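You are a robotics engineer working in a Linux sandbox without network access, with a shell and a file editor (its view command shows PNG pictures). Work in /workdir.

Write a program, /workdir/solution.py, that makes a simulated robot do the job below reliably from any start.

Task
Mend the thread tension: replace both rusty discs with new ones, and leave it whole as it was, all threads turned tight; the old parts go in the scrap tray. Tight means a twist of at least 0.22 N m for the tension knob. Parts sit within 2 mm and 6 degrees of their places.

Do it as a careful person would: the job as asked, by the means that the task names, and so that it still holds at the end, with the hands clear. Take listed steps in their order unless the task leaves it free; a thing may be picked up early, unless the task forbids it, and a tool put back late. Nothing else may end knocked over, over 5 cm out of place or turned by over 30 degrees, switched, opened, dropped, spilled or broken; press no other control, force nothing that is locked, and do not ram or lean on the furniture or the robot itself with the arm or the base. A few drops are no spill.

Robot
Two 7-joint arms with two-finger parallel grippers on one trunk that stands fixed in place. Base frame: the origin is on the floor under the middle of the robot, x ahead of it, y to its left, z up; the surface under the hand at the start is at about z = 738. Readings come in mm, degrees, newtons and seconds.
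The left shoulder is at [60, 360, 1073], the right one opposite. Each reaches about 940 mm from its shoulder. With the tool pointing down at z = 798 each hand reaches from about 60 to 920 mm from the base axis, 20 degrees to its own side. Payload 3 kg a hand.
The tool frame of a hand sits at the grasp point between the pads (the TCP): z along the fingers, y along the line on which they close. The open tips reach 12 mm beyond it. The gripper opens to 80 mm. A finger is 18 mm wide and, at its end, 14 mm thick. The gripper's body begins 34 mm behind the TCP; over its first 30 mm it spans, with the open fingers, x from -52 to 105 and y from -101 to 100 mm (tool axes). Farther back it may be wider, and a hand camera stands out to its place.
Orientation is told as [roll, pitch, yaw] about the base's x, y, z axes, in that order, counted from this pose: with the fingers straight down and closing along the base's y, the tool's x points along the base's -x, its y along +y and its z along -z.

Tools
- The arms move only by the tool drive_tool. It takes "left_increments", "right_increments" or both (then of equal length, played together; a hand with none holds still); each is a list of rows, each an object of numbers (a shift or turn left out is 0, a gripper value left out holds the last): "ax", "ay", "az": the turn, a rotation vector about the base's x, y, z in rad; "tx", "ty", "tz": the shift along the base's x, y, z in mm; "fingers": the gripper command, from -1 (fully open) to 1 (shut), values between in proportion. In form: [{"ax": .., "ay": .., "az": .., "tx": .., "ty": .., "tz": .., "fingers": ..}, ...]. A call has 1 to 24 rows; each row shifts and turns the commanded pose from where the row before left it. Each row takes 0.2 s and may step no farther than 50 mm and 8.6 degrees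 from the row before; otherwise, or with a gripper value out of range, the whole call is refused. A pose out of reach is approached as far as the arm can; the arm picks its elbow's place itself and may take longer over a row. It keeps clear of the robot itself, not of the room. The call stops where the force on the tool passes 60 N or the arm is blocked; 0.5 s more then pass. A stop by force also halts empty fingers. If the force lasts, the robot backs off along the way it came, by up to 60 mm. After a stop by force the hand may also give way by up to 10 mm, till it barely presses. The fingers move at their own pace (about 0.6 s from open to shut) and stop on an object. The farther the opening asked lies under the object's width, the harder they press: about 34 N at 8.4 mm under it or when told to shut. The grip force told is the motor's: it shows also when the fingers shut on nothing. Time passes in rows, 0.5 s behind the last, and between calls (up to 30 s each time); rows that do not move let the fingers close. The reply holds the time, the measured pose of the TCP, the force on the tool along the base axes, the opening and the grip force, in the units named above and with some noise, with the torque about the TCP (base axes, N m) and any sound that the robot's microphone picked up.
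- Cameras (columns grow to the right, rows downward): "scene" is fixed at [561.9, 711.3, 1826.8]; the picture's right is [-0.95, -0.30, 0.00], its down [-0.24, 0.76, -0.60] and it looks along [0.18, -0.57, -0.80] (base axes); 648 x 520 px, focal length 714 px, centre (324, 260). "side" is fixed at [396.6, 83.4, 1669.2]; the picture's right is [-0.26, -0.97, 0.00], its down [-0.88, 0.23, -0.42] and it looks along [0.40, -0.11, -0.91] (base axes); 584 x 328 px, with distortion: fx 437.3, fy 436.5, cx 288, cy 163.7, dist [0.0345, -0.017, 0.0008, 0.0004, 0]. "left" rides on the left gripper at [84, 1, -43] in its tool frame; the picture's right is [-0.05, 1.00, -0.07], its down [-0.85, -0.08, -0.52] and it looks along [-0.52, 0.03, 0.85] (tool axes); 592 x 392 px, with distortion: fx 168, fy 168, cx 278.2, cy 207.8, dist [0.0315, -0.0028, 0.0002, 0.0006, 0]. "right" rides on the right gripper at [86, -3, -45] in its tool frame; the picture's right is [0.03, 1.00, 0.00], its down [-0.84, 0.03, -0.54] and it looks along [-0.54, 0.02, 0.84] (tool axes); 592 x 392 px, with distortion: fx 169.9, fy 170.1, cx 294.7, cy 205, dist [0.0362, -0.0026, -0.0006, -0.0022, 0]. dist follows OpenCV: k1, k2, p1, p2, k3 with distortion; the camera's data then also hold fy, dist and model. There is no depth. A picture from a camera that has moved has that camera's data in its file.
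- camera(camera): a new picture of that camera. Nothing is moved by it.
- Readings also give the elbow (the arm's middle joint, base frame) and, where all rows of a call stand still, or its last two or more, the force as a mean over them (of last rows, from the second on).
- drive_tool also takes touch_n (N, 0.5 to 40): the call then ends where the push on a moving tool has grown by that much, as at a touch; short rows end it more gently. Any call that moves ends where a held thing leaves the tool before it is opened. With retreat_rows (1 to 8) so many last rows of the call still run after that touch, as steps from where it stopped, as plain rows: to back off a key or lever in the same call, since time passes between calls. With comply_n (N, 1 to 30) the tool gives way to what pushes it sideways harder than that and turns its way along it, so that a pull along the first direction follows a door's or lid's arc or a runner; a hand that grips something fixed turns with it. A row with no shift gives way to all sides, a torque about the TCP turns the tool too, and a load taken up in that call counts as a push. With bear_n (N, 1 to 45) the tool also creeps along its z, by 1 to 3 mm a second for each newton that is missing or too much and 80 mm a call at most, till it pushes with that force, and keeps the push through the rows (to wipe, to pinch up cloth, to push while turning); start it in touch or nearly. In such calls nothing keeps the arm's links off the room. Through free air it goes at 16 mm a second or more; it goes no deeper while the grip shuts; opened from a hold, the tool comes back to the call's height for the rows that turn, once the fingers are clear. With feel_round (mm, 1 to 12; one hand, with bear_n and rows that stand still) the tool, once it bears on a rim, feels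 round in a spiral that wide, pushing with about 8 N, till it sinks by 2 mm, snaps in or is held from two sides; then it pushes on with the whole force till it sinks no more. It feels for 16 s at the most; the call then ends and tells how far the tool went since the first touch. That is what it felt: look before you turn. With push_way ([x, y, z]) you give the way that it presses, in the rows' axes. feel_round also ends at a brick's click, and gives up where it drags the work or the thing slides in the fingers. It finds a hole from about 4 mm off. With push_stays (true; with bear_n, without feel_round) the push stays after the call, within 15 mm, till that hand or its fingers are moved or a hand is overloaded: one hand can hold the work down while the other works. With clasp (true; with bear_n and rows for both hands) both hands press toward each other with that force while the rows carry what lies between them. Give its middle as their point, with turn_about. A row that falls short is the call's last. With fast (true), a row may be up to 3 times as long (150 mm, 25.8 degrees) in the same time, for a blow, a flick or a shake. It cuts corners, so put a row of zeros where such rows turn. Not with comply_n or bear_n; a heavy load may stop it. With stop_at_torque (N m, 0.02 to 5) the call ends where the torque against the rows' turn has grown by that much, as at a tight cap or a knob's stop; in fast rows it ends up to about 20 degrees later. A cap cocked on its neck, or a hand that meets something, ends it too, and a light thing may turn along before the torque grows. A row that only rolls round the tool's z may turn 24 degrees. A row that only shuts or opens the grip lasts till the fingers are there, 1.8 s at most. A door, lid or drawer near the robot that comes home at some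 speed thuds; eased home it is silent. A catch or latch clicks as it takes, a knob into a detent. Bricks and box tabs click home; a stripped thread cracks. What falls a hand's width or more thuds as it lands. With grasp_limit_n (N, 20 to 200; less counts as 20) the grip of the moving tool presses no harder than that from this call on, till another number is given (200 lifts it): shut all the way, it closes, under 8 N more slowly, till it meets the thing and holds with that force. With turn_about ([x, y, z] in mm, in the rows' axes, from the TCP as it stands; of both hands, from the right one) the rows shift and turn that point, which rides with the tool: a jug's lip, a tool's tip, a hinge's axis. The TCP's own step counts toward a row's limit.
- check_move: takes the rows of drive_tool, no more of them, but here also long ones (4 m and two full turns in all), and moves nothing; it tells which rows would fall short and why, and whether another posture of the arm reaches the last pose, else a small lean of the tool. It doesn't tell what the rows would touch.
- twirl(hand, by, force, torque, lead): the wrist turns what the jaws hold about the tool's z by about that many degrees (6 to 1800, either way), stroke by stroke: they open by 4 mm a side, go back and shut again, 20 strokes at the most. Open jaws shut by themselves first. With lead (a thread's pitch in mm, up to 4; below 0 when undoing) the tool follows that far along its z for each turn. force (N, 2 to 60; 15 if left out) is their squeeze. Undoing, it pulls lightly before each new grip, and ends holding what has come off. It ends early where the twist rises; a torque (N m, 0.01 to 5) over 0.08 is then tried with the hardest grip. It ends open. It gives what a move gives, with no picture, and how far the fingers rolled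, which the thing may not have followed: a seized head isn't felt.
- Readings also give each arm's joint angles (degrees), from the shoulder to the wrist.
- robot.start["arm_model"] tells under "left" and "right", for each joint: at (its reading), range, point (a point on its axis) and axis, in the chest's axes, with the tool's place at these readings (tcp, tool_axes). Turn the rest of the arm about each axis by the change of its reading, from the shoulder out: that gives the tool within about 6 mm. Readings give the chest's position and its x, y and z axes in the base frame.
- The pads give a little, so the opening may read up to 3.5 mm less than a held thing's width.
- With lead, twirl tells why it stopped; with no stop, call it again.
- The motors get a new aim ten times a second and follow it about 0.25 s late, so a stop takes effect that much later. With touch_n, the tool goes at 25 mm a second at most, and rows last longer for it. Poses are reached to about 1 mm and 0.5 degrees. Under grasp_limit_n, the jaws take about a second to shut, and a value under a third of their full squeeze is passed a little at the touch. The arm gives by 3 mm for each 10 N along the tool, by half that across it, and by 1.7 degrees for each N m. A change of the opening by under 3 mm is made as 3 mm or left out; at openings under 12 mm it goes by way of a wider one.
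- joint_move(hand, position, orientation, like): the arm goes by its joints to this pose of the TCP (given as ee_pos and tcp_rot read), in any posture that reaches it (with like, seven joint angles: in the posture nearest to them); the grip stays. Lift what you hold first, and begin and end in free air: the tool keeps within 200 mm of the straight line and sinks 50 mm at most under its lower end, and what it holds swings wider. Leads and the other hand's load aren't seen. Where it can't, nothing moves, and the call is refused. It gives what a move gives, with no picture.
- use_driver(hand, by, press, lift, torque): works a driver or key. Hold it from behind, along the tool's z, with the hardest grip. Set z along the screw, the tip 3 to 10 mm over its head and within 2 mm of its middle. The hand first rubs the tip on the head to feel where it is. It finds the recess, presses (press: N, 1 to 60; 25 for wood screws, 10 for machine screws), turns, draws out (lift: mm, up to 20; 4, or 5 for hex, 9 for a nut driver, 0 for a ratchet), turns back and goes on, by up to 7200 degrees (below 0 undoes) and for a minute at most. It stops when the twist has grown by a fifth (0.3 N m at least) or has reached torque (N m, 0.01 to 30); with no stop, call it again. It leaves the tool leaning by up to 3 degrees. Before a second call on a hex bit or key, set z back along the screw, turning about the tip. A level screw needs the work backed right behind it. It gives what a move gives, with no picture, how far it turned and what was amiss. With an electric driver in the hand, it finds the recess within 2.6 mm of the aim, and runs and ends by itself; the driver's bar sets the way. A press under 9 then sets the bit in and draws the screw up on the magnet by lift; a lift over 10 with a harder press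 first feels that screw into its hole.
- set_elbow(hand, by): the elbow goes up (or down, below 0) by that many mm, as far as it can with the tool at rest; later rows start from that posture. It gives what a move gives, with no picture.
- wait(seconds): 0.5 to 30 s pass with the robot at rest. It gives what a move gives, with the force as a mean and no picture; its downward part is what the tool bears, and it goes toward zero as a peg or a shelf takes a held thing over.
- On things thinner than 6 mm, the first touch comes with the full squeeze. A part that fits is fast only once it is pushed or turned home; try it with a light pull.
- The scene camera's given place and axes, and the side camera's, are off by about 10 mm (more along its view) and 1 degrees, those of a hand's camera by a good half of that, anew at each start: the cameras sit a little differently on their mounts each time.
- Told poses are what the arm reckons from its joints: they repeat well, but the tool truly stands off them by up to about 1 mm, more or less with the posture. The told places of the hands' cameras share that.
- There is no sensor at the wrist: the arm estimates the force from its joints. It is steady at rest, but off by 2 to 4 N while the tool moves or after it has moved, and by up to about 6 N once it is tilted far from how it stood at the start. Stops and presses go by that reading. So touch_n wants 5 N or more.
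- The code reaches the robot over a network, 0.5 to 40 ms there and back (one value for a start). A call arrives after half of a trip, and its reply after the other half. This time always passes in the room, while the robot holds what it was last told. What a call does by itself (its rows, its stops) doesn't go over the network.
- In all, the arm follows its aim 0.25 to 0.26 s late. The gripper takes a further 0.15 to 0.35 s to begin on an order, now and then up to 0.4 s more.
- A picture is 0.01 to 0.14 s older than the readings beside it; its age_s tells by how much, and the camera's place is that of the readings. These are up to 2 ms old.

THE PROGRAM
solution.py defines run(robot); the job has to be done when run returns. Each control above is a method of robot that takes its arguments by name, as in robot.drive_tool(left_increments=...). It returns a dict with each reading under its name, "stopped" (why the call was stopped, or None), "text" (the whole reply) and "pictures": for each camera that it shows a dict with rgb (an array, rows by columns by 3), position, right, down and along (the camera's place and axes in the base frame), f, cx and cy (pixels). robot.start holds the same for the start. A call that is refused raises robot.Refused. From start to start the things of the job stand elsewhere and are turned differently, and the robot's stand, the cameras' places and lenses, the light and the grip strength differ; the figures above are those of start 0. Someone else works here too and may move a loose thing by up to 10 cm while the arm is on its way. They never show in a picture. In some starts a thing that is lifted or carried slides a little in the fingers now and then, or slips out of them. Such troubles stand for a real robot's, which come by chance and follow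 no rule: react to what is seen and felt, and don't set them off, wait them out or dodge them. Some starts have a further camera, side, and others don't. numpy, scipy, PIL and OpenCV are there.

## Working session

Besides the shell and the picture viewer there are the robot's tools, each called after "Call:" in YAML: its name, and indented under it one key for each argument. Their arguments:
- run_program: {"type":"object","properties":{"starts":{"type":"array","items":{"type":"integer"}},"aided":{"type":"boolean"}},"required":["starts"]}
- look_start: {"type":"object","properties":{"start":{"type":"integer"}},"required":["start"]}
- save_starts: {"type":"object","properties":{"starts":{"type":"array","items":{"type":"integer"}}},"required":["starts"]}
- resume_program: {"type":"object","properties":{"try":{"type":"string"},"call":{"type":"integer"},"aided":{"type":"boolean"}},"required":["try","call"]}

Start 0 reads:
time: 0.0
left_ee_pos: [529.9, 199.4, 1123.6]
left_tcp_rot: [0.0, 0.0, 0.0]
left_force: [0.0, 0.1, 0.1]
left_torque: [-0.01, 0.01, 0.01]
left_finger_gap: 80.0
left_finger_force: 0.0
left_joint angles: [11.8, -10.8, 6.7, 122.8, 1.3, 67.9, 17.8]
left_elbow: [78.9, 345.9, 1399.0]
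right_ee_pos: [595.6, -254.8, 1028.7]
right_tcp_rot: [0.0, 0.0, 0.0]
right_force: [0.0, 0.0, -0.1]
right_torque: [-0.01, -0.01, 0.0]
right_finger_gap: 80.0
right_finger_force: 0.0
right_joint angles: [6.2, 2.2, 4.9, 122.3, -0.3, 55.4, 11.3]
right_elbow: [152.8, -343.1, 1386.0]
chest position: [0.0, 0.1, 1073.0]
chest axes: [[1.0, 0.0004, 0.0], [-0.0004, 1.0, 0.0], [0.0, 0.0, 1.0]]
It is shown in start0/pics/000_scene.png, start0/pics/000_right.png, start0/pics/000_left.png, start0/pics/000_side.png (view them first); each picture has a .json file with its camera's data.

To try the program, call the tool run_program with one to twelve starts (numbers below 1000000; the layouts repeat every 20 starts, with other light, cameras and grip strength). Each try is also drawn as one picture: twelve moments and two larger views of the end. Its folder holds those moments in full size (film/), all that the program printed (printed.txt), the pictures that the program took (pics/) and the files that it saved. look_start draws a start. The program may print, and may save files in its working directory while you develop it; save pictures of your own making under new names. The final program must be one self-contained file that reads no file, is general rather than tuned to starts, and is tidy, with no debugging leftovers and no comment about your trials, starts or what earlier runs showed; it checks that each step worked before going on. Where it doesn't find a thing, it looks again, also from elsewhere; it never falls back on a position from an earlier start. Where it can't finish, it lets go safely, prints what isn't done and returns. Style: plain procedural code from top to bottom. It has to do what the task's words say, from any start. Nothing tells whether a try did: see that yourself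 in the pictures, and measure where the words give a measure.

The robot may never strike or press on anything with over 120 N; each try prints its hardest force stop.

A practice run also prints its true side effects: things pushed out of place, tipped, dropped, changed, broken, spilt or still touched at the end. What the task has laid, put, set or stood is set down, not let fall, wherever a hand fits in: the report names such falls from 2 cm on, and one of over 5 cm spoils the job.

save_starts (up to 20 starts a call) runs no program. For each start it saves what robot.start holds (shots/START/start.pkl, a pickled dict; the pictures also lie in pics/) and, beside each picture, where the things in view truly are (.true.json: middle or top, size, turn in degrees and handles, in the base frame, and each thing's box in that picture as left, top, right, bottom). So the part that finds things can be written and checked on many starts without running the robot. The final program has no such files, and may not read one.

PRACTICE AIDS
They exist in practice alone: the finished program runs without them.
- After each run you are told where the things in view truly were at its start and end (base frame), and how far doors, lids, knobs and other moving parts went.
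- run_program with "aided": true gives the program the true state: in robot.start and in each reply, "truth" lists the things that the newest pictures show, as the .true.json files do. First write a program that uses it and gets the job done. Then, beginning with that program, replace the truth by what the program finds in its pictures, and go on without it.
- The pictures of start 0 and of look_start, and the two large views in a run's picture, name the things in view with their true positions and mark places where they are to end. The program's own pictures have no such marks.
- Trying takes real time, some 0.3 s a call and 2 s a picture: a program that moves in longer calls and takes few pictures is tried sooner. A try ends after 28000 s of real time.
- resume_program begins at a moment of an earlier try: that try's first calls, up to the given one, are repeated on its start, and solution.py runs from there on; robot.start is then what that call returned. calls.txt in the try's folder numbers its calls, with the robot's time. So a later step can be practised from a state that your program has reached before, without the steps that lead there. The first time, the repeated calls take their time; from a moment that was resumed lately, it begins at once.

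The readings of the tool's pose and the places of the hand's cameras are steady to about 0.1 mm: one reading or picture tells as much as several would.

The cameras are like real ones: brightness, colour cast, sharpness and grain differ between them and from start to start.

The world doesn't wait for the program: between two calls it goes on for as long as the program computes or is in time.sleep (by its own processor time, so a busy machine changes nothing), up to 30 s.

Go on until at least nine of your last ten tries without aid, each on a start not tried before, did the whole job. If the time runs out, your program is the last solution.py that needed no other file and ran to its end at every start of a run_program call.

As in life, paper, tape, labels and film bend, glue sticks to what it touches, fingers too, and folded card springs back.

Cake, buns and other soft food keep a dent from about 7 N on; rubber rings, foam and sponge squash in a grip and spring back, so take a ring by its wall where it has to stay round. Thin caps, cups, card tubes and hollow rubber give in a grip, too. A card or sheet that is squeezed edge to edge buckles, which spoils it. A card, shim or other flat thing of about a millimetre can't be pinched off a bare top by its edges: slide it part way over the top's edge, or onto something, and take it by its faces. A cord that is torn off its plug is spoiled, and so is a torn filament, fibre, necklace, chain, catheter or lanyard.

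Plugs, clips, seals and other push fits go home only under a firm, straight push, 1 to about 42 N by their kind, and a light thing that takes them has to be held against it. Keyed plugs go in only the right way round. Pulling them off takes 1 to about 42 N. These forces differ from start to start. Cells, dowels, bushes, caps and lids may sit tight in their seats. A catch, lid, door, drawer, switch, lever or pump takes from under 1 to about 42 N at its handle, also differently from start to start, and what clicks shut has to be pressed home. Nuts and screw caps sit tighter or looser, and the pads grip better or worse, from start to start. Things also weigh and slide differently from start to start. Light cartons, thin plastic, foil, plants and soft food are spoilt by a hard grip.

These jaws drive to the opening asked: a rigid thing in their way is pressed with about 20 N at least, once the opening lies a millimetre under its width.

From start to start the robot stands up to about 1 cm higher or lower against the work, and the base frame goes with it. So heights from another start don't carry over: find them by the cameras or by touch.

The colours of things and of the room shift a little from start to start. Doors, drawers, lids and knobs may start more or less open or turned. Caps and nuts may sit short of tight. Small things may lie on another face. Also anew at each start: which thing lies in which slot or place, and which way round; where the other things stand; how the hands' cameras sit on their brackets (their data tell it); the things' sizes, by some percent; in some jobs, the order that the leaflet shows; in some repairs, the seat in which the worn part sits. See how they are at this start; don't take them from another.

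```bash
cd /workdir; ls -laR . | head -50; cat start0/pics/*.json; nproc; python3 -V
```

```text
.:
total 16
drwxr-xr-x  4 agent agent 4096 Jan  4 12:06 .
drwxr-xr-x 22 root  root  4096 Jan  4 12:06 ..
drwxr-xr-x  2 agent agent 4096 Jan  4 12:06 pics
drwxr-xr-x  3 agent agent 4096 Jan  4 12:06 start0

./pics:
total 8
drwxr-xr-x 2 agent agent 4096 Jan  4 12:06 .
drwxr-xr-x 4 agent agent 4096 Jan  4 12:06 ..

./start0:
total 12
drwxr-xr-x 3 agent agent 4096 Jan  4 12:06 .
drwxr-xr-x 4 agent agent 4096 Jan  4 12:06 ..
drwxr-xr-x 2 agent agent 4096 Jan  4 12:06 pics

./start0/pics:
total 1380
drwxr-xr-x 2 agent agent   4096 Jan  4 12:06 .
drwxr-xr-x 3 agent agent   4096 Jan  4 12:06 ..
-rw-r--r-- 1 agent agent    273 Jan  1  1970 000_left.json
-rw-r--r-- 1 agent agent 334798 Jan  1  1970 000_left.png
-rw-r--r-- 1 agent agent    275 Jan  1  1970 000_right.json
-rw-r--r-- 1 agent agent 301749 Jan  1  1970 000_right.png
-rw-r--r-- 1 agent agent    196 Jan  1  1970 000_scene.json
-rw-r--r-- 1 agent agent 448078 Jan  1  1970 000_scene.png
-rw-r--r-- 1 agent agent    273 Jan  1  1970 000_side.json
-rw-r--r-- 1 agent agent 297087 Jan  1  1970 000_side.png
{"position": [446.3, 199.6, 1165.6], "right": [0.0513, 0.996, 0.0729], "down": [0.8523, -0.0817, 0.5166], "along": [0.5205, 0.0356, -0.8532], "f": 168.0, "cx": 278.2, "cy": 207.8, "fy": 168.0, "dist": [0.0315, -0.0028, 0.0002, 0.0006, 0], "model": "radial", "age_s": 0.045}{"position": [511.6, -258.7, 1073.9], "right": [-0.0325, 0.9995, 0.0022], "down": [0.8384, 0.026, 0.5443], "along": [0.544, 0.0195, -0.8389], "f": 169.9, "cx": 294.7, "cy": 205.0, "fy": 170.1, "dist": [0.0362, -0.0026, -0.0006, -0.0022, 0], "model": "radial", "age_s": 0.049}{"position": [561.9, 711.3, 1826.8], "right": [-0.9532, -0.3025, 0.0], "down": [-0.2422,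 0.7632, -0.5991], "along": [0.1812, -0.571, -0.8007], "f": 714.3, "cx": 324.0, "cy": 260.0, "age_s": 0.077}{"position": [396.6, 83.4, 1669.2], "right": [-0.2572, -0.9664, 0.0], "down": [-0.8781, 0.2337, -0.4175], "along": [0.4035, -0.1074, -0.9087], "f": 437.3, "cx": 288.0, "cy": 163.7, "fy": 436.5, "dist": [0.0345, -0.017, 0.0008, 0.0004, 0], "model": "radial", "age_s": 0.036}2
Python 3.13.15
```

View /workdir/start0/pics/000_scene.png

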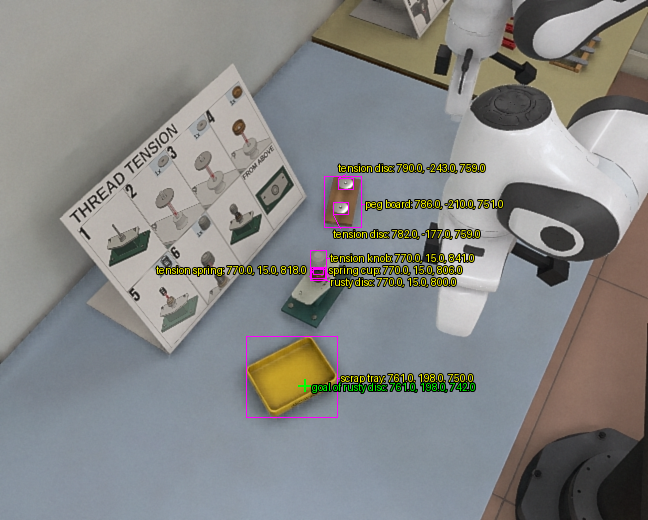

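View /workdir/start0/pics/000_right.png

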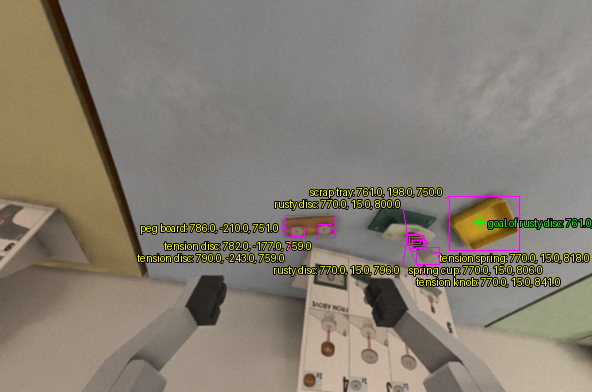

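View /workdir/start0/pics/000_left.png

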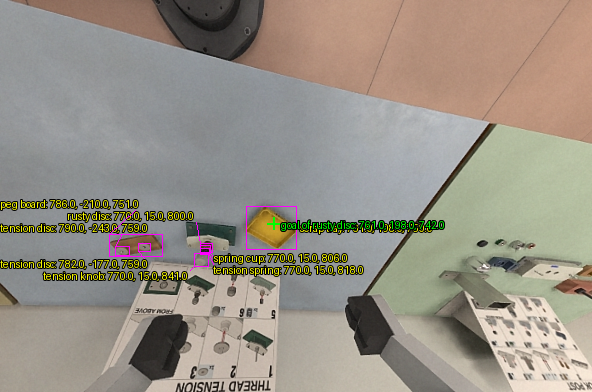

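View /workdir/start0/pics/000_side.png

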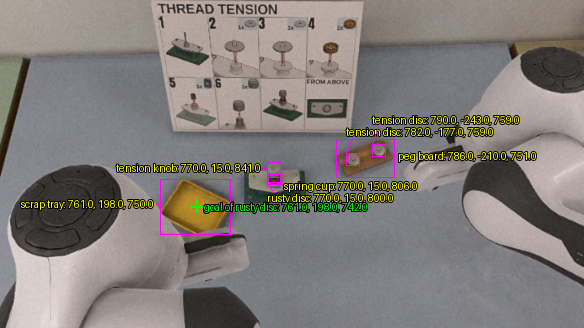

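Call:
save_starts:
  starts: [0,1,2,3,4,5,6,7,8,9,10,11,12,13,14,15,16,17,18,19]

```text
shots/0: start.pkl, pics/000_scene.true.json, pics/000_right.true.json, pics/000_left.true.json, pics/000_side.true.json
shots/1: start.pkl, pics/000_scene.true.json, pics/000_right.true.json, pics/000_left.true.json, pics/000_side.true.json
shots/2: start.pkl, pics/000_scene.true.json, pics/000_right.true.json, pics/000_left.true.json, pics/000_side.true.json
shots/3: start.pkl, pics/000_scene.true.json, pics/000_right.true.json, pics/000_left.true.json, pics/000_side.true.json
shots/4: start.pkl, pics/000_scene.true.json, pics/000_right.true.json, pics/000_left.true.json, pics/000_side.true.json
shots/5: start.pkl, pics/000_scene.true.json, pics/000_right.true.json, pics/000_left.true.json, pics/000_side.true.json
shots/6: start.pkl, pics/000_scene.true.json, pics/000_right.true.json, pics/000_left.true.json, pics/000_side.true.json
shots/7: start.pkl, pics/000_scene.true.json, pics/000_right.true.json, pics/000_left.true.json, pics/000_side.true.json
shots/8: start.pkl, pics/000_scene.true.json, pics/000_right.true.json, pics/000_left.true.json, pics/000_side.true.json
shots/9: start.pkl, pics/000_scene.true.json, pics/000_right.true.json, pics/000_left.true.json, pics/000_side.true.json
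shots/10: start.pkl, pics/000_scene.true.json, pics/000_right.true.json, pics/000_left.true.json, pics/000_side.true.json
shots/11: start.pkl, pics/000_scene.true.json, pics/000_right.true.json, pics/000_left.true.json, pics/000_side.true.json
shots/12: start.pkl, pics/000_scene.true.json, pics/000_right.true.json, pics/000_left.true.json, pics/000_side.true.json
shots/13: start.pkl, pics/000_scene.true.json, pics/000_right.true.json, pics/000_left.true.json, pics/000_side.true.json
shots/14: start.pkl, pics/000_scene.true.json, pics/000_right.true.json, pics/000_left.true.json, pics/000_side.true.json
shots/15: start.pkl, pics/000_scene.true.json, pics/000_right.true.json, pics/000_left.true.json, pics/000_side.true.json
shots/16: start.pkl, pics/000_scene.true.json, pics/000_right.true.json, pics/000_left.true.json, pics/000_side.true.json
shots/17: start.pkl, pics/000_scene.true.json, pics/000_right.true.json, pics/000_left.true.json, pics/000_side.true.json
shots/18: start.pkl, pics/000_scene.true.json, pics/000_right.true.json, pics/000_left.true.json, pics/000_side.true.json
shots/19: start.pkl, pics/000_scene.true.json, pics/000_right.true.json, pics/000_left.true.json, pics/000_side.true.json
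```

```bash
cd /workdir; ls -R shots/0; cat shots/0/pics/000_scene.true.json; echo; python3 -c "
import pickle
d=pickle.load(open('shots/0/start.pkl','rb'))
for k,v in d.items():
    if k=='pictures':
        for c,p in v.items(): print(c,{a:(b if a!='rgb' else b.shape) for a,b in p.items()})
    else: print(k,repr(v))
"; pip list 2>/dev/null
```

```text
shots/0:
pics
start.pkl

shots/0/pics:
000_left.json
000_left.png
000_left.true.json
000_right.json
000_right.png
000_right.true.json
000_scene.json
000_scene.png
000_scene.true.json
000_side.json
000_side.png
000_side.true.json
{"time_s": 0.0, "things": [{"name": "tension disc", "centre": [782.0, -177.0, 759.0], "size": [30.0, 30.0, 4.0], "yaw": -93.0, "tilt": 0, "foot_top_z": [757.0, 761.0], "box": [333, 202, 348, 214]}, {"name": "tension disc", "centre": [790.0, -243.0, 759.0], "size": [30.0, 30.0, 4.0], "yaw": 113.0, "tilt": 0, "foot_top_z": [757.0, 761.0], "box": [338, 178, 353, 189]}, {"name": "spring cup", "centre": [770.0, 15.0, 806.0], "size": [25.0, 25.0, 8.0], "yaw": -103.0, "tilt": 0, "foot_top_z": [802.0, 810.0], "box": [311, 267, 325, 278]}, {"name": "tension spring", "centre": [770.0, 15.0, 818.0], "size": [19.0, 19.0, 24.0], "yaw": -103.0, "tilt": 0, "foot_top_z": [806.0, 830.0], "box": [313, 268, 323, 274]}, {"name": "tension knob", "centre": [770.0, 15.0, 841.0], "size": [29.0, 29.0, 22.0], "yaw": 68.0, "tilt": 0, "foot_top_z": [830.0, 852.0], "box": [310, 250, 326, 269]}, {"name": "rusty disc", "centre": [770.0, 15.0, 796.0], "size": [30.0, 30.0, 4.0], "yaw": -103.0, "tilt": 0, "foot_top_z": [794.0, 798.0]}, {"name": "rusty disc", "centre": [770.0, 15.0, 800.0], "size": [30.0, 30.0, 4.0], "yaw": -103.0, "tilt": 0, "foot_top_z": [798.0, 802.0], "box": [310, 269, 326, 280]}, {"name": "scrap tray", "top":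 [761.0, 198.0, 742.0], "size": [122.0, 91.0], "yaw": -133.0}, {"name": "peg board", "centre": [786.0, -210.0, 751.0], "size": [122.0, 56.0, 26.0], "yaw": -83.0, "tilt": 0, "foot_top_z": [738.0, 764.0], "box": [324, 176, 361, 227]}, {"name": "scrap tray", "centre": [761.0, 198.0, 750.0], "size": [128.0, 97.0, 23.0], "yaw": -133.0, "tilt": 0, "foot_top_z": [738.0, 761.0], "box": [246, 336, 337, 417]}]}
stopped None
text 'time: 0.0\nleft_ee_pos: [529.9, 199.4, 1123.6]\nleft_tcp_rot: [0.0, 0.0, 0.0]\nleft_force: [0.0, 0.1, 0.1]\nleft_torque: [-0.01, 0.01, 0.01]\nleft_finger_gap: 80.0\nleft_finger_force: 0.0\nleft_joint angles: [11.8, -10.8, 6.7, 122.8, 1.3, 67.9, 17.8]\nleft_elbow: [78.9, 345.9, 1399.0]\nright_ee_pos: [595.6, -254.8, 1028.7]\nright_tcp_rot: [0.0, 0.0, 0.0]\nright_force: [0.0, 0.0, -0.1]\nright_torque: [-0.01, -0.01, 0.0]\nright_finger_gap: 80.0\nright_finger_force: 0.0\nright_joint angles: [6.2, 2.2, 4.9, 122.3, -0.3, 55.4, 11.3]\nright_elbow: [152.8, -343.1, 1386.0]\nchest position: [0.0, 0.1, 1073.0]\nchest axes: [[1.0, 0.0004, 0.0], [-0.0004, 1.0, 0.0], [0.0, 0.0, 1.0]]'
time 0.0
left_ee_pos [529.9, 199.4, 1123.6]
left_tcp_rot [0.0, 0.0, 0.0]
left_force [0.0, 0.1, 0.1]
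left_torque [-0.01, 0.01, 0.01]
left_finger_gap 80.0
left_finger_force 0.0
left_joint angles [11.8, -10.8, 6.7, 122.8, 1.3, 67.9, 17.8]
left_elbow [78.9, 345.9, 1399.0]
right_ee_pos [595.6, -254.8, 1028.7]
right_tcp_rot [0.0, 0.0, 0.0]
right_force [0.0, 0.0, -0.1]
right_torque [-0.01, -0.01, 0.0]
right_finger_gap 80.0
right_finger_force 0.0
right_joint angles [6.2, 2.2, 4.9, 122.3, -0.3, 55.4, 11.3]
right_elbow [152.8, -343.1, 1386.0]
chest position [0.0, 0.1, 1073.0]
chest axes [[1.0, 0.0004, 0.0], [-0.0004, 1.0, 0.0], [0.0, 0.0, 1.0]]
scene {'position': array([ 561.9,  711.3, 1826.8]), 'right': array([-0.9532, -0.3025,  0.    ]), 'down': array([-0.2422,  0.7632, -0.5991]), 'along': array([ 0.1812, -0.571 , -0.8007]), 'f': 714.3, 'cx': 324.0, 'cy': 260.0, 'age_s': 0.077, 'rgb': (520, 648, 3)}
right {'position': array([ 511.6, -258.7, 1073.9]), 'right': array([-0.0325,  0.9995,  0.0022]), 'down': array([0.8384, 0.026 , 0.5443]), 'along': array([ 0.544 ,  0.0195, -0.8389]), 'f': 169.9, 'cx': 294.7, 'cy': 205.0, 'fy': 170.1, 'dist': array([ 0.0362, -0.0026, -0.0006, -0.0022,  0.    ]), 'model': 'radial', 'age_s': 0.049, 'rgb': (392, 592, 3)}
left {'position': array([ 446.3,  199.6, 1165.6]), 'right': array([0.0513, 0.996 , 0.0729]), 'down': array([ 0.8523, -0.0817,  0.5166]), 'along': array([ 0.5205,  0.0356, -0.8532]), 'f': 168.0, 'cx': 278.2, 'cy': 207.8, 'fy': 168.0, 'dist': array([ 0.0315, -0.0028,  0.0002,  0.0006,  0.    ]), 'model': 'radial', 'age_s': 0.045, 'rgb': (392, 592, 3)}
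side {'position': array([ 396.6,   83.4, 1669.2]), 'right': array([-0.2572, -0.9664,  0.    ]), 'down': array([-0.8781,  0.2337, -0.4175]), 'along': array([ 0.4035, -0.1074, -0.9087]), 'f': 437.3, 'cx': 288.0, 'cy': 163.7, 'fy': 436.5, 'dist': array([ 0.0345, -0.017 ,  0.0008,  0.0004,  0.    ]), 'model': 'radial', 'age_s': 0.036, 'rgb': (328, 584, 3)}
arm_model {'left': {'at': [11.8, -10.8, 6.65, 122.85, 1.34, 67.88, 17.82], 'range': [[-164.0, 164.0], [-99.0, 99.0], [-164.0, 164.0], [6.0, 174.0], [-164.0, 164.0], [-33.0, 179.0], [-209.0, 119.0]], 'point': [[60.0, 360.0, 0.0], [60.0, 360.0, 0.0], [2.0, 372.1, 310.4], [78.9, 346.3, 325.8], [446.5, 226.0, 257.7], [446.5, 226.0, 257.7], [530.3, 199.1, 150.7]], 'axis': [[0.0, 0.0, -1.0], [0.2046, 0.9789, 0.0], [0.1835, -0.0383, -0.9823], [0.3145, 0.949, 0.0217], [-0.882, 0.2837, 0.3763], [0.3062, 0.952, 0.0], [-0.0002, 0.0001, 1.0]], 'slides': [False, False, False, False, False, False, False], 'tcp': [530.3, 199.0, 50.7], 'tool_axes': [[-1.0, 0.0002, -0.0002], [0.0002, 1.0, -0.0001], [0.0002, -0.0001, -1.0]]}, 'right': {'at': [6.21, 2.23, 4.91, 122.34, -0.29, 55.42, 11.28], 'range': [[-164.0, 164.0], [-99.0, 99.0], [-164.0, 164.0], [6.0, 174.0], [-164.0, 164.0], [-33.0, 179.0], [-209.0, 119.0]], 'point': [[60.0, -360.0, 0.0], [60.0, -360.0, 0.0], [72.2, -358.7, 315.8], [153.1, -342.8, 312.6], [509.2, -272.2, 162.7], [509.2, -272.2, 162.7], [595.6, -255.1, 55.7]], 'axis': [[0.0, 0.0, 1.0], [-0.1082, 0.9941, 0.0], [0.0386, 0.0042, 0.9992], [-0.1929, 0.9812, 0.0033], [0.8077, 0.1607, -0.5672], [-0.1957, 0.9807, -0.0008], [0.0005, -0.0007, -1.0]], 'slides': [False, False, False, False, False, False, False], 'tcp': [595.6, -255.2, -44.3], 'tool_axes': [[-1.0, -0.0001, -0.0005], [-0.0001, 1.0, -0.0007], [0.0005, -0.0007, -1.0]]}}
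```

```bash
cd /workdir; python3 -c "
import json,glob,pickle
for s in range(20):
    T={}
    for f in glob.glob(f'shots/{s}/pics/*.true.json'):
        j=json.load(open(f))
        L=j if isinstance(j,list) else j['things']
        for t in L:
            t=dict(t); t.pop('box',None); T[json.dumps(t)]=1
    d=pickle.load(open(f'shots/{s}/start.pkl','rb'))
    print(s,d['left_ee_pos'],d['right_ee_pos'],list(d['pictures']))
    if s<5:
      for k in sorted(T): print('  ',k)
"
```

```text
0 [529.9, 199.4, 1123.6] [595.6, -254.8, 1028.7] ['scene', 'right', 'left', 'side']
   {"name": "peg board", "centre": [786.0, -210.0, 751.0], "size": [122.0, 56.0, 26.0], "yaw": -83.0, "tilt": 0, "foot_top_z": [738.0, 764.0]}
   {"name": "rusty disc", "centre": [770.0, 15.0, 796.0], "size": [30.0, 30.0, 4.0], "yaw": -103.0, "tilt": 0, "foot_top_z": [794.0, 798.0]}
   {"name": "rusty disc", "centre": [770.0, 15.0, 800.0], "size": [30.0, 30.0, 4.0], "yaw": -103.0, "tilt": 0, "foot_top_z": [798.0, 802.0]}
   {"name": "scrap tray", "centre": [761.0, 198.0, 750.0], "size": [128.0, 97.0, 23.0], "yaw": -133.0, "tilt": 0, "foot_top_z": [738.0, 761.0]}
   {"name": "scrap tray", "top": [761.0, 198.0, 742.0], "size": [122.0, 91.0], "yaw": -133.0}
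   {"name": "spring cup", "centre": [770.0, 15.0, 806.0], "size": [25.0, 25.0, 8.0], "yaw": -103.0, "tilt": 0, "foot_top_z": [802.0, 810.0]}
   {"name": "tension disc", "centre": [782.0, -177.0, 759.0], "size": [30.0, 30.0, 4.0], "yaw": -93.0, "tilt": 0, "foot_top_z": [757.0, 761.0]}
   {"name": "tension disc", "centre": [790.0, -243.0, 759.0], "size": [30.0, 30.0, 4.0], "yaw": 113.0, "tilt": 0, "foot_top_z": [757.0, 761.0]}
   {"name": "tension knob", "centre": [770.0, 15.0, 841.0], "size": [29.0, 29.0, 22.0], "yaw": 68.0, "tilt": 0, "foot_top_z": [830.0, 852.0]}
   {"name": "tension spring", "centre": [770.0, 15.0, 818.0], "size": [19.0, 19.0, 24.0], "yaw": -103.0, "tilt": 0, "foot_top_z": [806.0, 830.0]}
1 [642.5, 236.2, 1134.1] [531.0, -231.4, 1049.4] ['scene', 'right', 'left', 'side']
   {"name": "peg board", "centre": [840.0, -236.0, 749.0], "size": [126.0, 58.0, 27.0], "yaw": -80.0, "tilt": 0, "foot_top_z": [735.0, 762.0]}
   {"name": "rusty disc", "centre": [782.0, 11.0, 795.0], "size": [31.0, 31.0, 4.0], "yaw": -76.0, "tilt": 0, "foot_top_z": [793.0, 797.0]}
   {"name": "rusty disc", "centre": [782.0, 11.0, 799.0], "size": [31.0, 31.0, 4.0], "yaw": -76.0, "tilt": 0, "foot_top_z": [797.0, 801.0]}
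   {"name": "scrap tray", "centre": [706.0, 194.0, 747.0], "size": [129.0, 100.0, 24.0], "yaw": -43.0, "tilt": 0, "foot_top_z": [735.0, 759.0]}
   {"name": "scrap tray", "top": [706.0, 194.0, 739.0], "size": [123.0, 94.0], "yaw": -43.0}
   {"name": "spring cup", "centre": [782.0, 11.0, 805.0], "size": [26.0, 26.0, 9.0], "yaw": -76.0, "tilt": 0, "foot_top_z": [801.0, 810.0]}
   {"name": "tension disc", "centre": [834.0, -202.0, 756.0], "size": [31.0, 31.0, 4.0], "yaw": -64.0, "tilt": 0, "foot_top_z": [754.0, 758.0]}
   {"name": "tension disc", "centre": [846.0, -269.0, 756.0], "size": [31.0, 31.0, 4.0], "yaw": -71.0, "tilt": 0, "foot_top_z": [754.0, 758.0]}
   {"name": "tension knob", "centre": [782.0, 11.0, 843.0], "size": [30.0, 30.0, 22.0], "yaw": 109.0, "tilt": 0, "foot_top_z": [831.0, 854.0]}
   {"name": "tension spring", "centre": [782.0, 11.0, 818.0], "size": [19.0, 19.0, 25.0], "yaw": -76.0, "tilt": 0, "foot_top_z": [805.0, 830.0]}
2 [503.0, 259.6, 1088.6] [496.1, -188.0, 1097.8] ['scene', 'right', 'left', 'side']
   {"name": "rusty disc", "centre": [713.0, 101.0, 790.0], "size": [30.0, 30.0, 4.0], "yaw": -83.0, "tilt": 0, "foot_top_z": [788.0, 792.0]}
   {"name": "rusty disc", "centre": [713.0, 101.0, 794.0], "size": [30.0, 30.0, 4.0], "yaw": -83.0, "tilt": 0, "foot_top_z": [792.0, 796.0]}
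   {"name": "scrap tray", "centre": [683.0, 275.0, 743.0], "size": [125.0, 93.0, 25.0], "yaw": -53.0, "tilt": 0, "foot_top_z": [731.0, 756.0]}
   {"name": "scrap tray", "top": [683.0, 275.0, 735.0], "size": [119.0, 87.0], "yaw": -53.0}
   {"name": "spring cup", "centre": [713.0, 101.0, 800.0], "size": [26.0, 26.0, 9.0], "yaw": -83.0, "tilt": 0, "foot_top_z": [796.0, 804.0]}
   {"name": "tension disc", "centre": [771.0, -179.0, 752.0], "size": [30.0, 30.0, 4.0], "yaw": 79.0, "tilt": 0, "foot_top_z": [750.0, 754.0]}
   {"name": "tension disc", "centre": [789.0, -115.0, 752.0], "size": [30.0, 30.0, 4.0], "yaw": 79.0, "tilt": 0, "foot_top_z": [750.0, 754.0]}
   {"name": "tension knob", "centre": [713.0, 101.0, 836.0], "size": [29.0, 29.0, 22.0], "yaw": -13.0, "tilt": 0, "foot_top_z": [825.0, 847.0]}
   {"name": "tension spring", "centre": [713.0, 101.0, 812.0], "size": [19.0, 19.0, 25.0], "yaw": -83.0, "tilt": 0, "foot_top_z": [799.0, 824.0]}
3 [640.5, 201.0, 1083.4] [480.6, -214.7, 1063.2] ['scene', 'right', 'left', 'side']
   {"name": "peg board", "centre": [722.0, -189.0, 750.0], "size": [135.0, 62.0, 29.0], "yaw": -47.0, "tilt": 0, "foot_top_z": [736.0, 765.0]}
   {"name": "rusty disc", "centre": [728.0, 58.0, 800.0], "size": [33.0, 33.0, 4.0], "yaw": -79.0, "tilt": 0, "foot_top_z": [798.0, 802.0]}
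   {"name": "rusty disc", "centre": [728.0, 58.0, 804.0], "size": [33.0, 33.0, 4.0], "yaw": -79.0, "tilt": 0, "foot_top_z": [802.0, 806.0]}
   {"name": "scrap tray", "centre": [590.0, 205.0, 747.0], "size": [122.0, 99.0, 23.0], "yaw": -74.0, "tilt": 0, "foot_top_z": [736.0, 759.0]}
   {"name": "scrap tray", "top": [590.0, 205.0, 740.0], "size": [117.0, 93.0], "yaw": -74.0}
   {"name": "spring cup", "centre": [728.0, 58.0, 811.0], "size": [28.0, 28.0, 9.0], "yaw": -79.0, "tilt": 0, "foot_top_z": [806.0, 816.0]}
   {"name": "tension disc", "centre": [697.0, -162.0, 759.0], "size": [33.0, 33.0, 4.0], "yaw": -56.0, "tilt": 0, "foot_top_z": [757.0, 761.0]}
   {"name": "tension disc", "centre": [747.0, -215.0, 759.0], "size": [33.0, 33.0, 4.0], "yaw": -63.0, "tilt": 0, "foot_top_z": [757.0, 761.0]}
   {"name": "tension knob", "centre": [728.0, 58.0, 849.0], "size": [32.0, 32.0, 24.0], "yaw": -79.0, "tilt": 0, "foot_top_z": [837.0, 861.0]}
   {"name": "tension spring", "centre": [728.0, 58.0, 824.0], "size": [21.0, 21.0, 27.0], "yaw": -79.0, "tilt": 0, "foot_top_z": [811.0, 838.0]}
4 [568.8, 101.3, 1046.8] [525.2, -287.2, 1091.4] ['scene', 'right', 'left', 'side']
   {"name": "peg board", "centre": [785.0, -275.0, 760.0], "size": [125.0, 58.0, 27.0], "yaw": -88.0, "tilt": 0, "foot_top_z": [746.0, 773.0]}
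   {"name": "rusty disc", "centre": [786.0, -96.0, 806.0], "size": [31.0, 31.0, 4.0], "yaw": -89.0, "tilt": 0, "foot_top_z": [804.0, 808.0]}
   {"name": "rusty disc", "centre": [786.0, -96.0, 810.0], "size": [31.0, 31.0, 4.0], "yaw": -89.0, "tilt": 0, "foot_top_z": [808.0, 812.0]}
   {"name": "scrap tray", "centre": [765.0, 106.0, 758.0], "size": [129.0, 93.0, 24.0], "yaw": -87.0, "tilt": 0, "foot_top_z": [746.0, 770.0]}
   {"name": "scrap tray", "top": [765.0, 106.0, 750.0], "size": [123.0, 88.0], "yaw": -87.0}
   {"name": "spring cup", "centre": [786.0, -96.0, 816.0], "size": [26.0, 26.0, 9.0], "yaw": -89.0, "tilt": 0, "foot_top_z": [812.0, 820.0]}
   {"name": "tension disc", "centre": [784.0, -242.0, 768.0], "size": [31.0, 31.0, 4.0], "yaw": 109.0, "tilt": 0, "foot_top_z": [766.0, 770.0]}
   {"name": "tension disc", "centre": [786.0, -309.0, 768.0], "size": [31.0, 31.0, 4.0], "yaw": -69.0, "tilt": 0, "foot_top_z": [766.0, 770.0]}
   {"name": "tension knob", "centre": [786.0, -96.0, 853.0], "size": [30.0, 30.0, 22.0], "yaw": 141.0, "tilt": 0, "foot_top_z": [842.0, 864.0]}
   {"name": "tension spring", "centre": [786.0, -96.0, 828.0], "size": [19.0, 19.0, 25.0], "yaw": -89.0, "tilt": 0, "foot_top_z": [816.0, 840.0]}
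5 [528.1, 93.6, 1104.4] [518.9, -420.7, 1058.1] ['scene', 'right', 'left', 'side']
6 [626.5, 195.4, 1117.2] [449.1, -257.5, 1128.9] ['scene', 'right', 'left', 'side']
7 [653.7, 197.0, 1049.5] [504.7, -245.8, 1117.0] ['scene', 'right', 'left', 'side']
8 [541.8, 213.3, 1153.0] [516.7, -263.4, 1150.5] ['scene', 'right', 'left', 'side']
9 [411.0, 350.2, 1112.1] [651.5, -134.6, 1049.0] ['scene', 'right', 'left', 'side']
10 [569.7, 217.4, 1112.7] [601.5, -232.2, 1092.8] ['scene', 'right', 'left', 'side']
11 [569.0, 334.5, 1124.9] [508.7, -225.4, 1069.7] ['scene', 'right', 'left', 'side']
12 [562.4, 163.2, 1073.6] [519.7, -417.4, 1078.9] ['scene', 'right', 'left', 'side']
13 [559.7, 158.1, 1117.3] [569.5, -334.3, 1093.8] ['scene', 'right', 'left', 'side']
14 [519.4, 170.0, 1144.8] [583.6, -229.7, 1078.3] ['scene', 'right', 'left', 'side']
15 [561.6, 135.4, 1056.1] [583.0, -354.0, 1068.6] ['scene', 'right', 'left', 'side']
16 [523.5, 205.4, 1087.4] [556.0, -272.9, 1139.3] ['scene', 'right', 'left', 'side']
17 [556.5, 171.0, 1083.5] [574.2, -313.9, 1121.4] ['scene', 'right', 'left', 'side']
18 [619.0, 217.4, 1067.2] [503.4, -376.7, 1088.6] ['scene', 'right', 'left', 'side']
19 [671.3, 131.2, 1091.3] [569.8, -375.5, 1065.9] ['scene', 'right', 'left', 'side']
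```

```bash
cd /workdir; cat > truth.py <<'E'
import json,glob,pickle
def things(s):
    T={}
    for f in glob.glob(f'shots/{s}/pics/*.true.json'):
        for t in json.load(open(f))['things']:
            t=dict(t); t.pop('box',None); T[json.dumps(t)]=t
    return list(T.values())
E
python3 -c "
from truth import *
for s in range(20):
    T=things(s)
    o=[]
    for n in ['tension knob','peg board','scrap tray','tension disc']:
        o+=[(n[-4:],t['centre'],t['size'][0],t['yaw']) for t in T if t['name']==n and 'centre' in t]
    print(s,o, set(t['name'] for t in T)-{'tension knob','peg board','scrap tray','tension disc','rusty disc','spring cup','tension spring'})
"
python3 -c "
from PIL import Image
W=Image.new('RGB',(648*3,520*3))
for i,s in enumerate(range(1,10)):
    W.paste(Image.open(f'shots/{s}/pics/000_scene.png'),(i%3*648,i//3*520))
W.save('/tmp/a.png')
im=Image.open('shots/0/pics/000_scene.png').crop((50,50,400,430)).resize((1400,1520),Image.LANCZOS).save('/tmp/b.png')
"
```

```text
0 [('knob', [770.0, 15.0, 841.0], 29.0, 68.0), ('oard', [786.0, -210.0, 751.0], 122.0, -83.0), ('tray', [761.0, 198.0, 750.0], 128.0, -133.0), ('disc', [782.0, -177.0, 759.0], 30.0, -93.0), ('disc', [790.0, -243.0, 759.0], 30.0, 113.0)] set()
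1 [('knob', [782.0, 11.0, 843.0], 30.0, 109.0), ('oard', [840.0, -236.0, 749.0], 126.0, -80.0), ('tray', [706.0, 194.0, 747.0], 129.0, -43.0), ('disc', [834.0, -202.0, 756.0], 31.0, -64.0), ('disc', [846.0, -269.0, 756.0], 31.0, -71.0)] set()
2 [('knob', [713.0, 101.0, 836.0], 29.0, -13.0), ('tray', [683.0, 275.0, 743.0], 125.0, -53.0), ('disc', [789.0, -115.0, 752.0], 30.0, 79.0), ('disc', [771.0, -179.0, 752.0], 30.0, 79.0)] set()
3 [('knob', [728.0, 58.0, 849.0], 32.0, -79.0), ('oard', [722.0, -189.0, 750.0], 135.0, -47.0), ('tray', [590.0, 205.0, 747.0], 122.0, -74.0), ('disc', [697.0, -162.0, 759.0], 33.0, -56.0), ('disc', [747.0, -215.0, 759.0], 33.0, -63.0)] set()
4 [('knob', [786.0, -96.0, 853.0], 30.0, 141.0), ('oard', [785.0, -275.0, 760.0], 125.0, -88.0), ('tray', [765.0, 106.0, 758.0], 129.0, -87.0), ('disc', [784.0, -242.0, 768.0], 31.0, 109.0), ('disc', [786.0, -309.0, 768.0], 31.0, -69.0)] set()
5 [('knob', [668.0, -106.0, 849.0], 29.0, 157.0), ('oard', [638.0, -302.0, 759.0], 121.0, -93.0), ('tray', [633.0, 74.0, 759.0], 122.0, -112.0), ('disc', [640.0, -269.0, 767.0], 30.0, -65.0), ('disc', [636.0, -335.0, 767.0], 30.0, 93.0)] set()
6 [('knob', [724.0, 13.0, 834.0], 29.0, 4.0), ('oard', [573.0, -201.0, 744.0], 123.0, -56.0), ('tray', [763.0, 265.0, 743.0], 121.0, -115.0), ('disc', [555.0, -174.0, 751.0], 30.0, 129.0), ('disc', [591.0, -229.0, 751.0], 30.0, -61.0)] set()
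7 [('knob', [742.0, -100.0, 848.0], 32.0, -118.0), ('oard', [709.0, 182.0, 749.0], 134.0, 111.0), ('tray', [626.0, -251.0, 747.0], 128.0, 52.0), ('disc', [723.0, 148.0, 757.0], 33.0, -58.0), ('disc', [697.0, 216.0, 757.0], 33.0, 120.0)] set()
8 [('knob', [721.0, 28.0, 860.0], 32.0, -79.0), ('disc', [803.0, -117.0, 770.0], 33.0, -132.0), ('disc', [781.0, -186.0, 770.0], 33.0, 68.0)] set()
9 [('knob', [714.0, 165.0, 847.0], 30.0, -36.0), ('oard', [641.0, 23.0, 753.0], 127.0, -111.0), ('tray', [600.0, 322.0, 751.0], 122.0, -104.0), ('disc', [654.0, 55.0, 761.0], 31.0, 68.0), ('disc', [629.0, -9.0, 761.0], 31.0, 82.0)] set()
10 [('knob', [748.0, 55.0, 858.0], 30.0, 55.0), ('oard', [825.0, -147.0, 763.0], 128.0, -89.0), ('tray', [654.0, 241.0, 762.0], 121.0, -65.0), ('disc', [824.0, -113.0, 771.0], 31.0, -81.0), ('disc', [826.0, -181.0, 771.0], 31.0, -97.0)] set()
11 [('knob', [783.0, 101.0, 854.0], 33.0, -86.0), ('oard', [783.0, -143.0, 752.0], 138.0, -105.0), ('tray', [652.0, 355.0, 749.0], 126.0, -81.0), ('disc', [792.0, -107.0, 761.0], 34.0, 67.0), ('disc', [773.0, -179.0, 761.0], 34.0, 73.0)] set()
12 [('knob', [659.0, -77.0, 842.0], 30.0, -48.0), ('oard', [596.0, -307.0, 748.0], 128.0, -66.0), ('tray', [610.0, 115.0, 746.0], 120.0, -132.0), ('disc', [582.0, -275.0, 756.0], 31.0, -78.0), ('disc', [610.0, -338.0, 756.0], 31.0, 131.0)] {'leaflet'}
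13 [('knob', [767.0, -58.0, 844.0], 30.0, -92.0), ('oard', [766.0, -203.0, 751.0], 127.0, -97.0), ('tray', [655.0, 173.0, 750.0], 121.0, -65.0), ('disc', [770.0, -170.0, 759.0], 31.0, -79.0), ('disc', [762.0, -237.0, 759.0], 31.0, -99.0)] set()
14 [('knob', [616.0, 23.0, 852.0], 32.0, 58.0), ('oard', [573.0, -270.0, 753.0], 133.0, -118.0), ('tray', [481.0, 229.0, 751.0], 128.0, -58.0), ('disc', [590.0, -239.0, 761.0], 33.0, -129.0), ('disc', [556.0, -301.0, 761.0], 33.0, 86.0)] {'leaflet'}
15 [('knob', [637.0, -71.0, 852.0], 29.0, 59.0), ('oard', [727.0, -268.0, 763.0], 120.0, -76.0), ('tray', [549.0, 189.0, 762.0], 128.0, -122.0), ('disc', [719.0, -237.0, 770.0], 30.0, -79.0), ('disc', [735.0, -299.0, 770.0], 30.0, 94.0)] {'leaflet'}
16 [('knob', [756.0, 4.0, 852.0], 31.0, -100.0), ('oard', [650.0, -158.0, 758.0], 129.0, -65.0), ('tray', [748.0, 223.0, 756.0], 123.0, -70.0), ('disc', [636.0, -126.0, 765.0], 32.0, -87.0), ('disc', [665.0, -189.0, 765.0], 32.0, 127.0)] set()
17 [('knob', [672.0, -31.0, 853.0], 32.0, -50.0), ('oard', [654.0, -192.0, 752.0], 136.0, -124.0), ('tray', [753.0, 173.0, 750.0], 130.0, -46.0), ('disc', [674.0, -162.0, 761.0], 33.0, 63.0), ('disc', [633.0, -222.0, 761.0], 33.0, 82.0)] set()
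18 [('knob', [674.0, -66.0, 851.0], 33.0, -146.0), ('oard', [598.0, -258.0, 747.0], 139.0, -65.0), ('tray', [634.0, 147.0, 744.0], 126.0, -104.0), ('disc', [582.0, -224.0, 756.0], 34.0, -52.0), ('disc', [614.0, -292.0, 756.0], 34.0, 96.0)] {'leaflet'}
19 [('knob', [775.0, -123.0, 847.0], 30.0, -123.0), ('oard', [659.0, -331.0, 754.0], 125.0, -104.0), ('tray', [742.0, 124.0, 753.0], 128.0, -104.0), ('disc', [667.0, -298.0, 762.0], 31.0, -106.0), ('disc', [651.0, -363.0, 762.0], 31.0, 72.0)] {'leaflet'}
```

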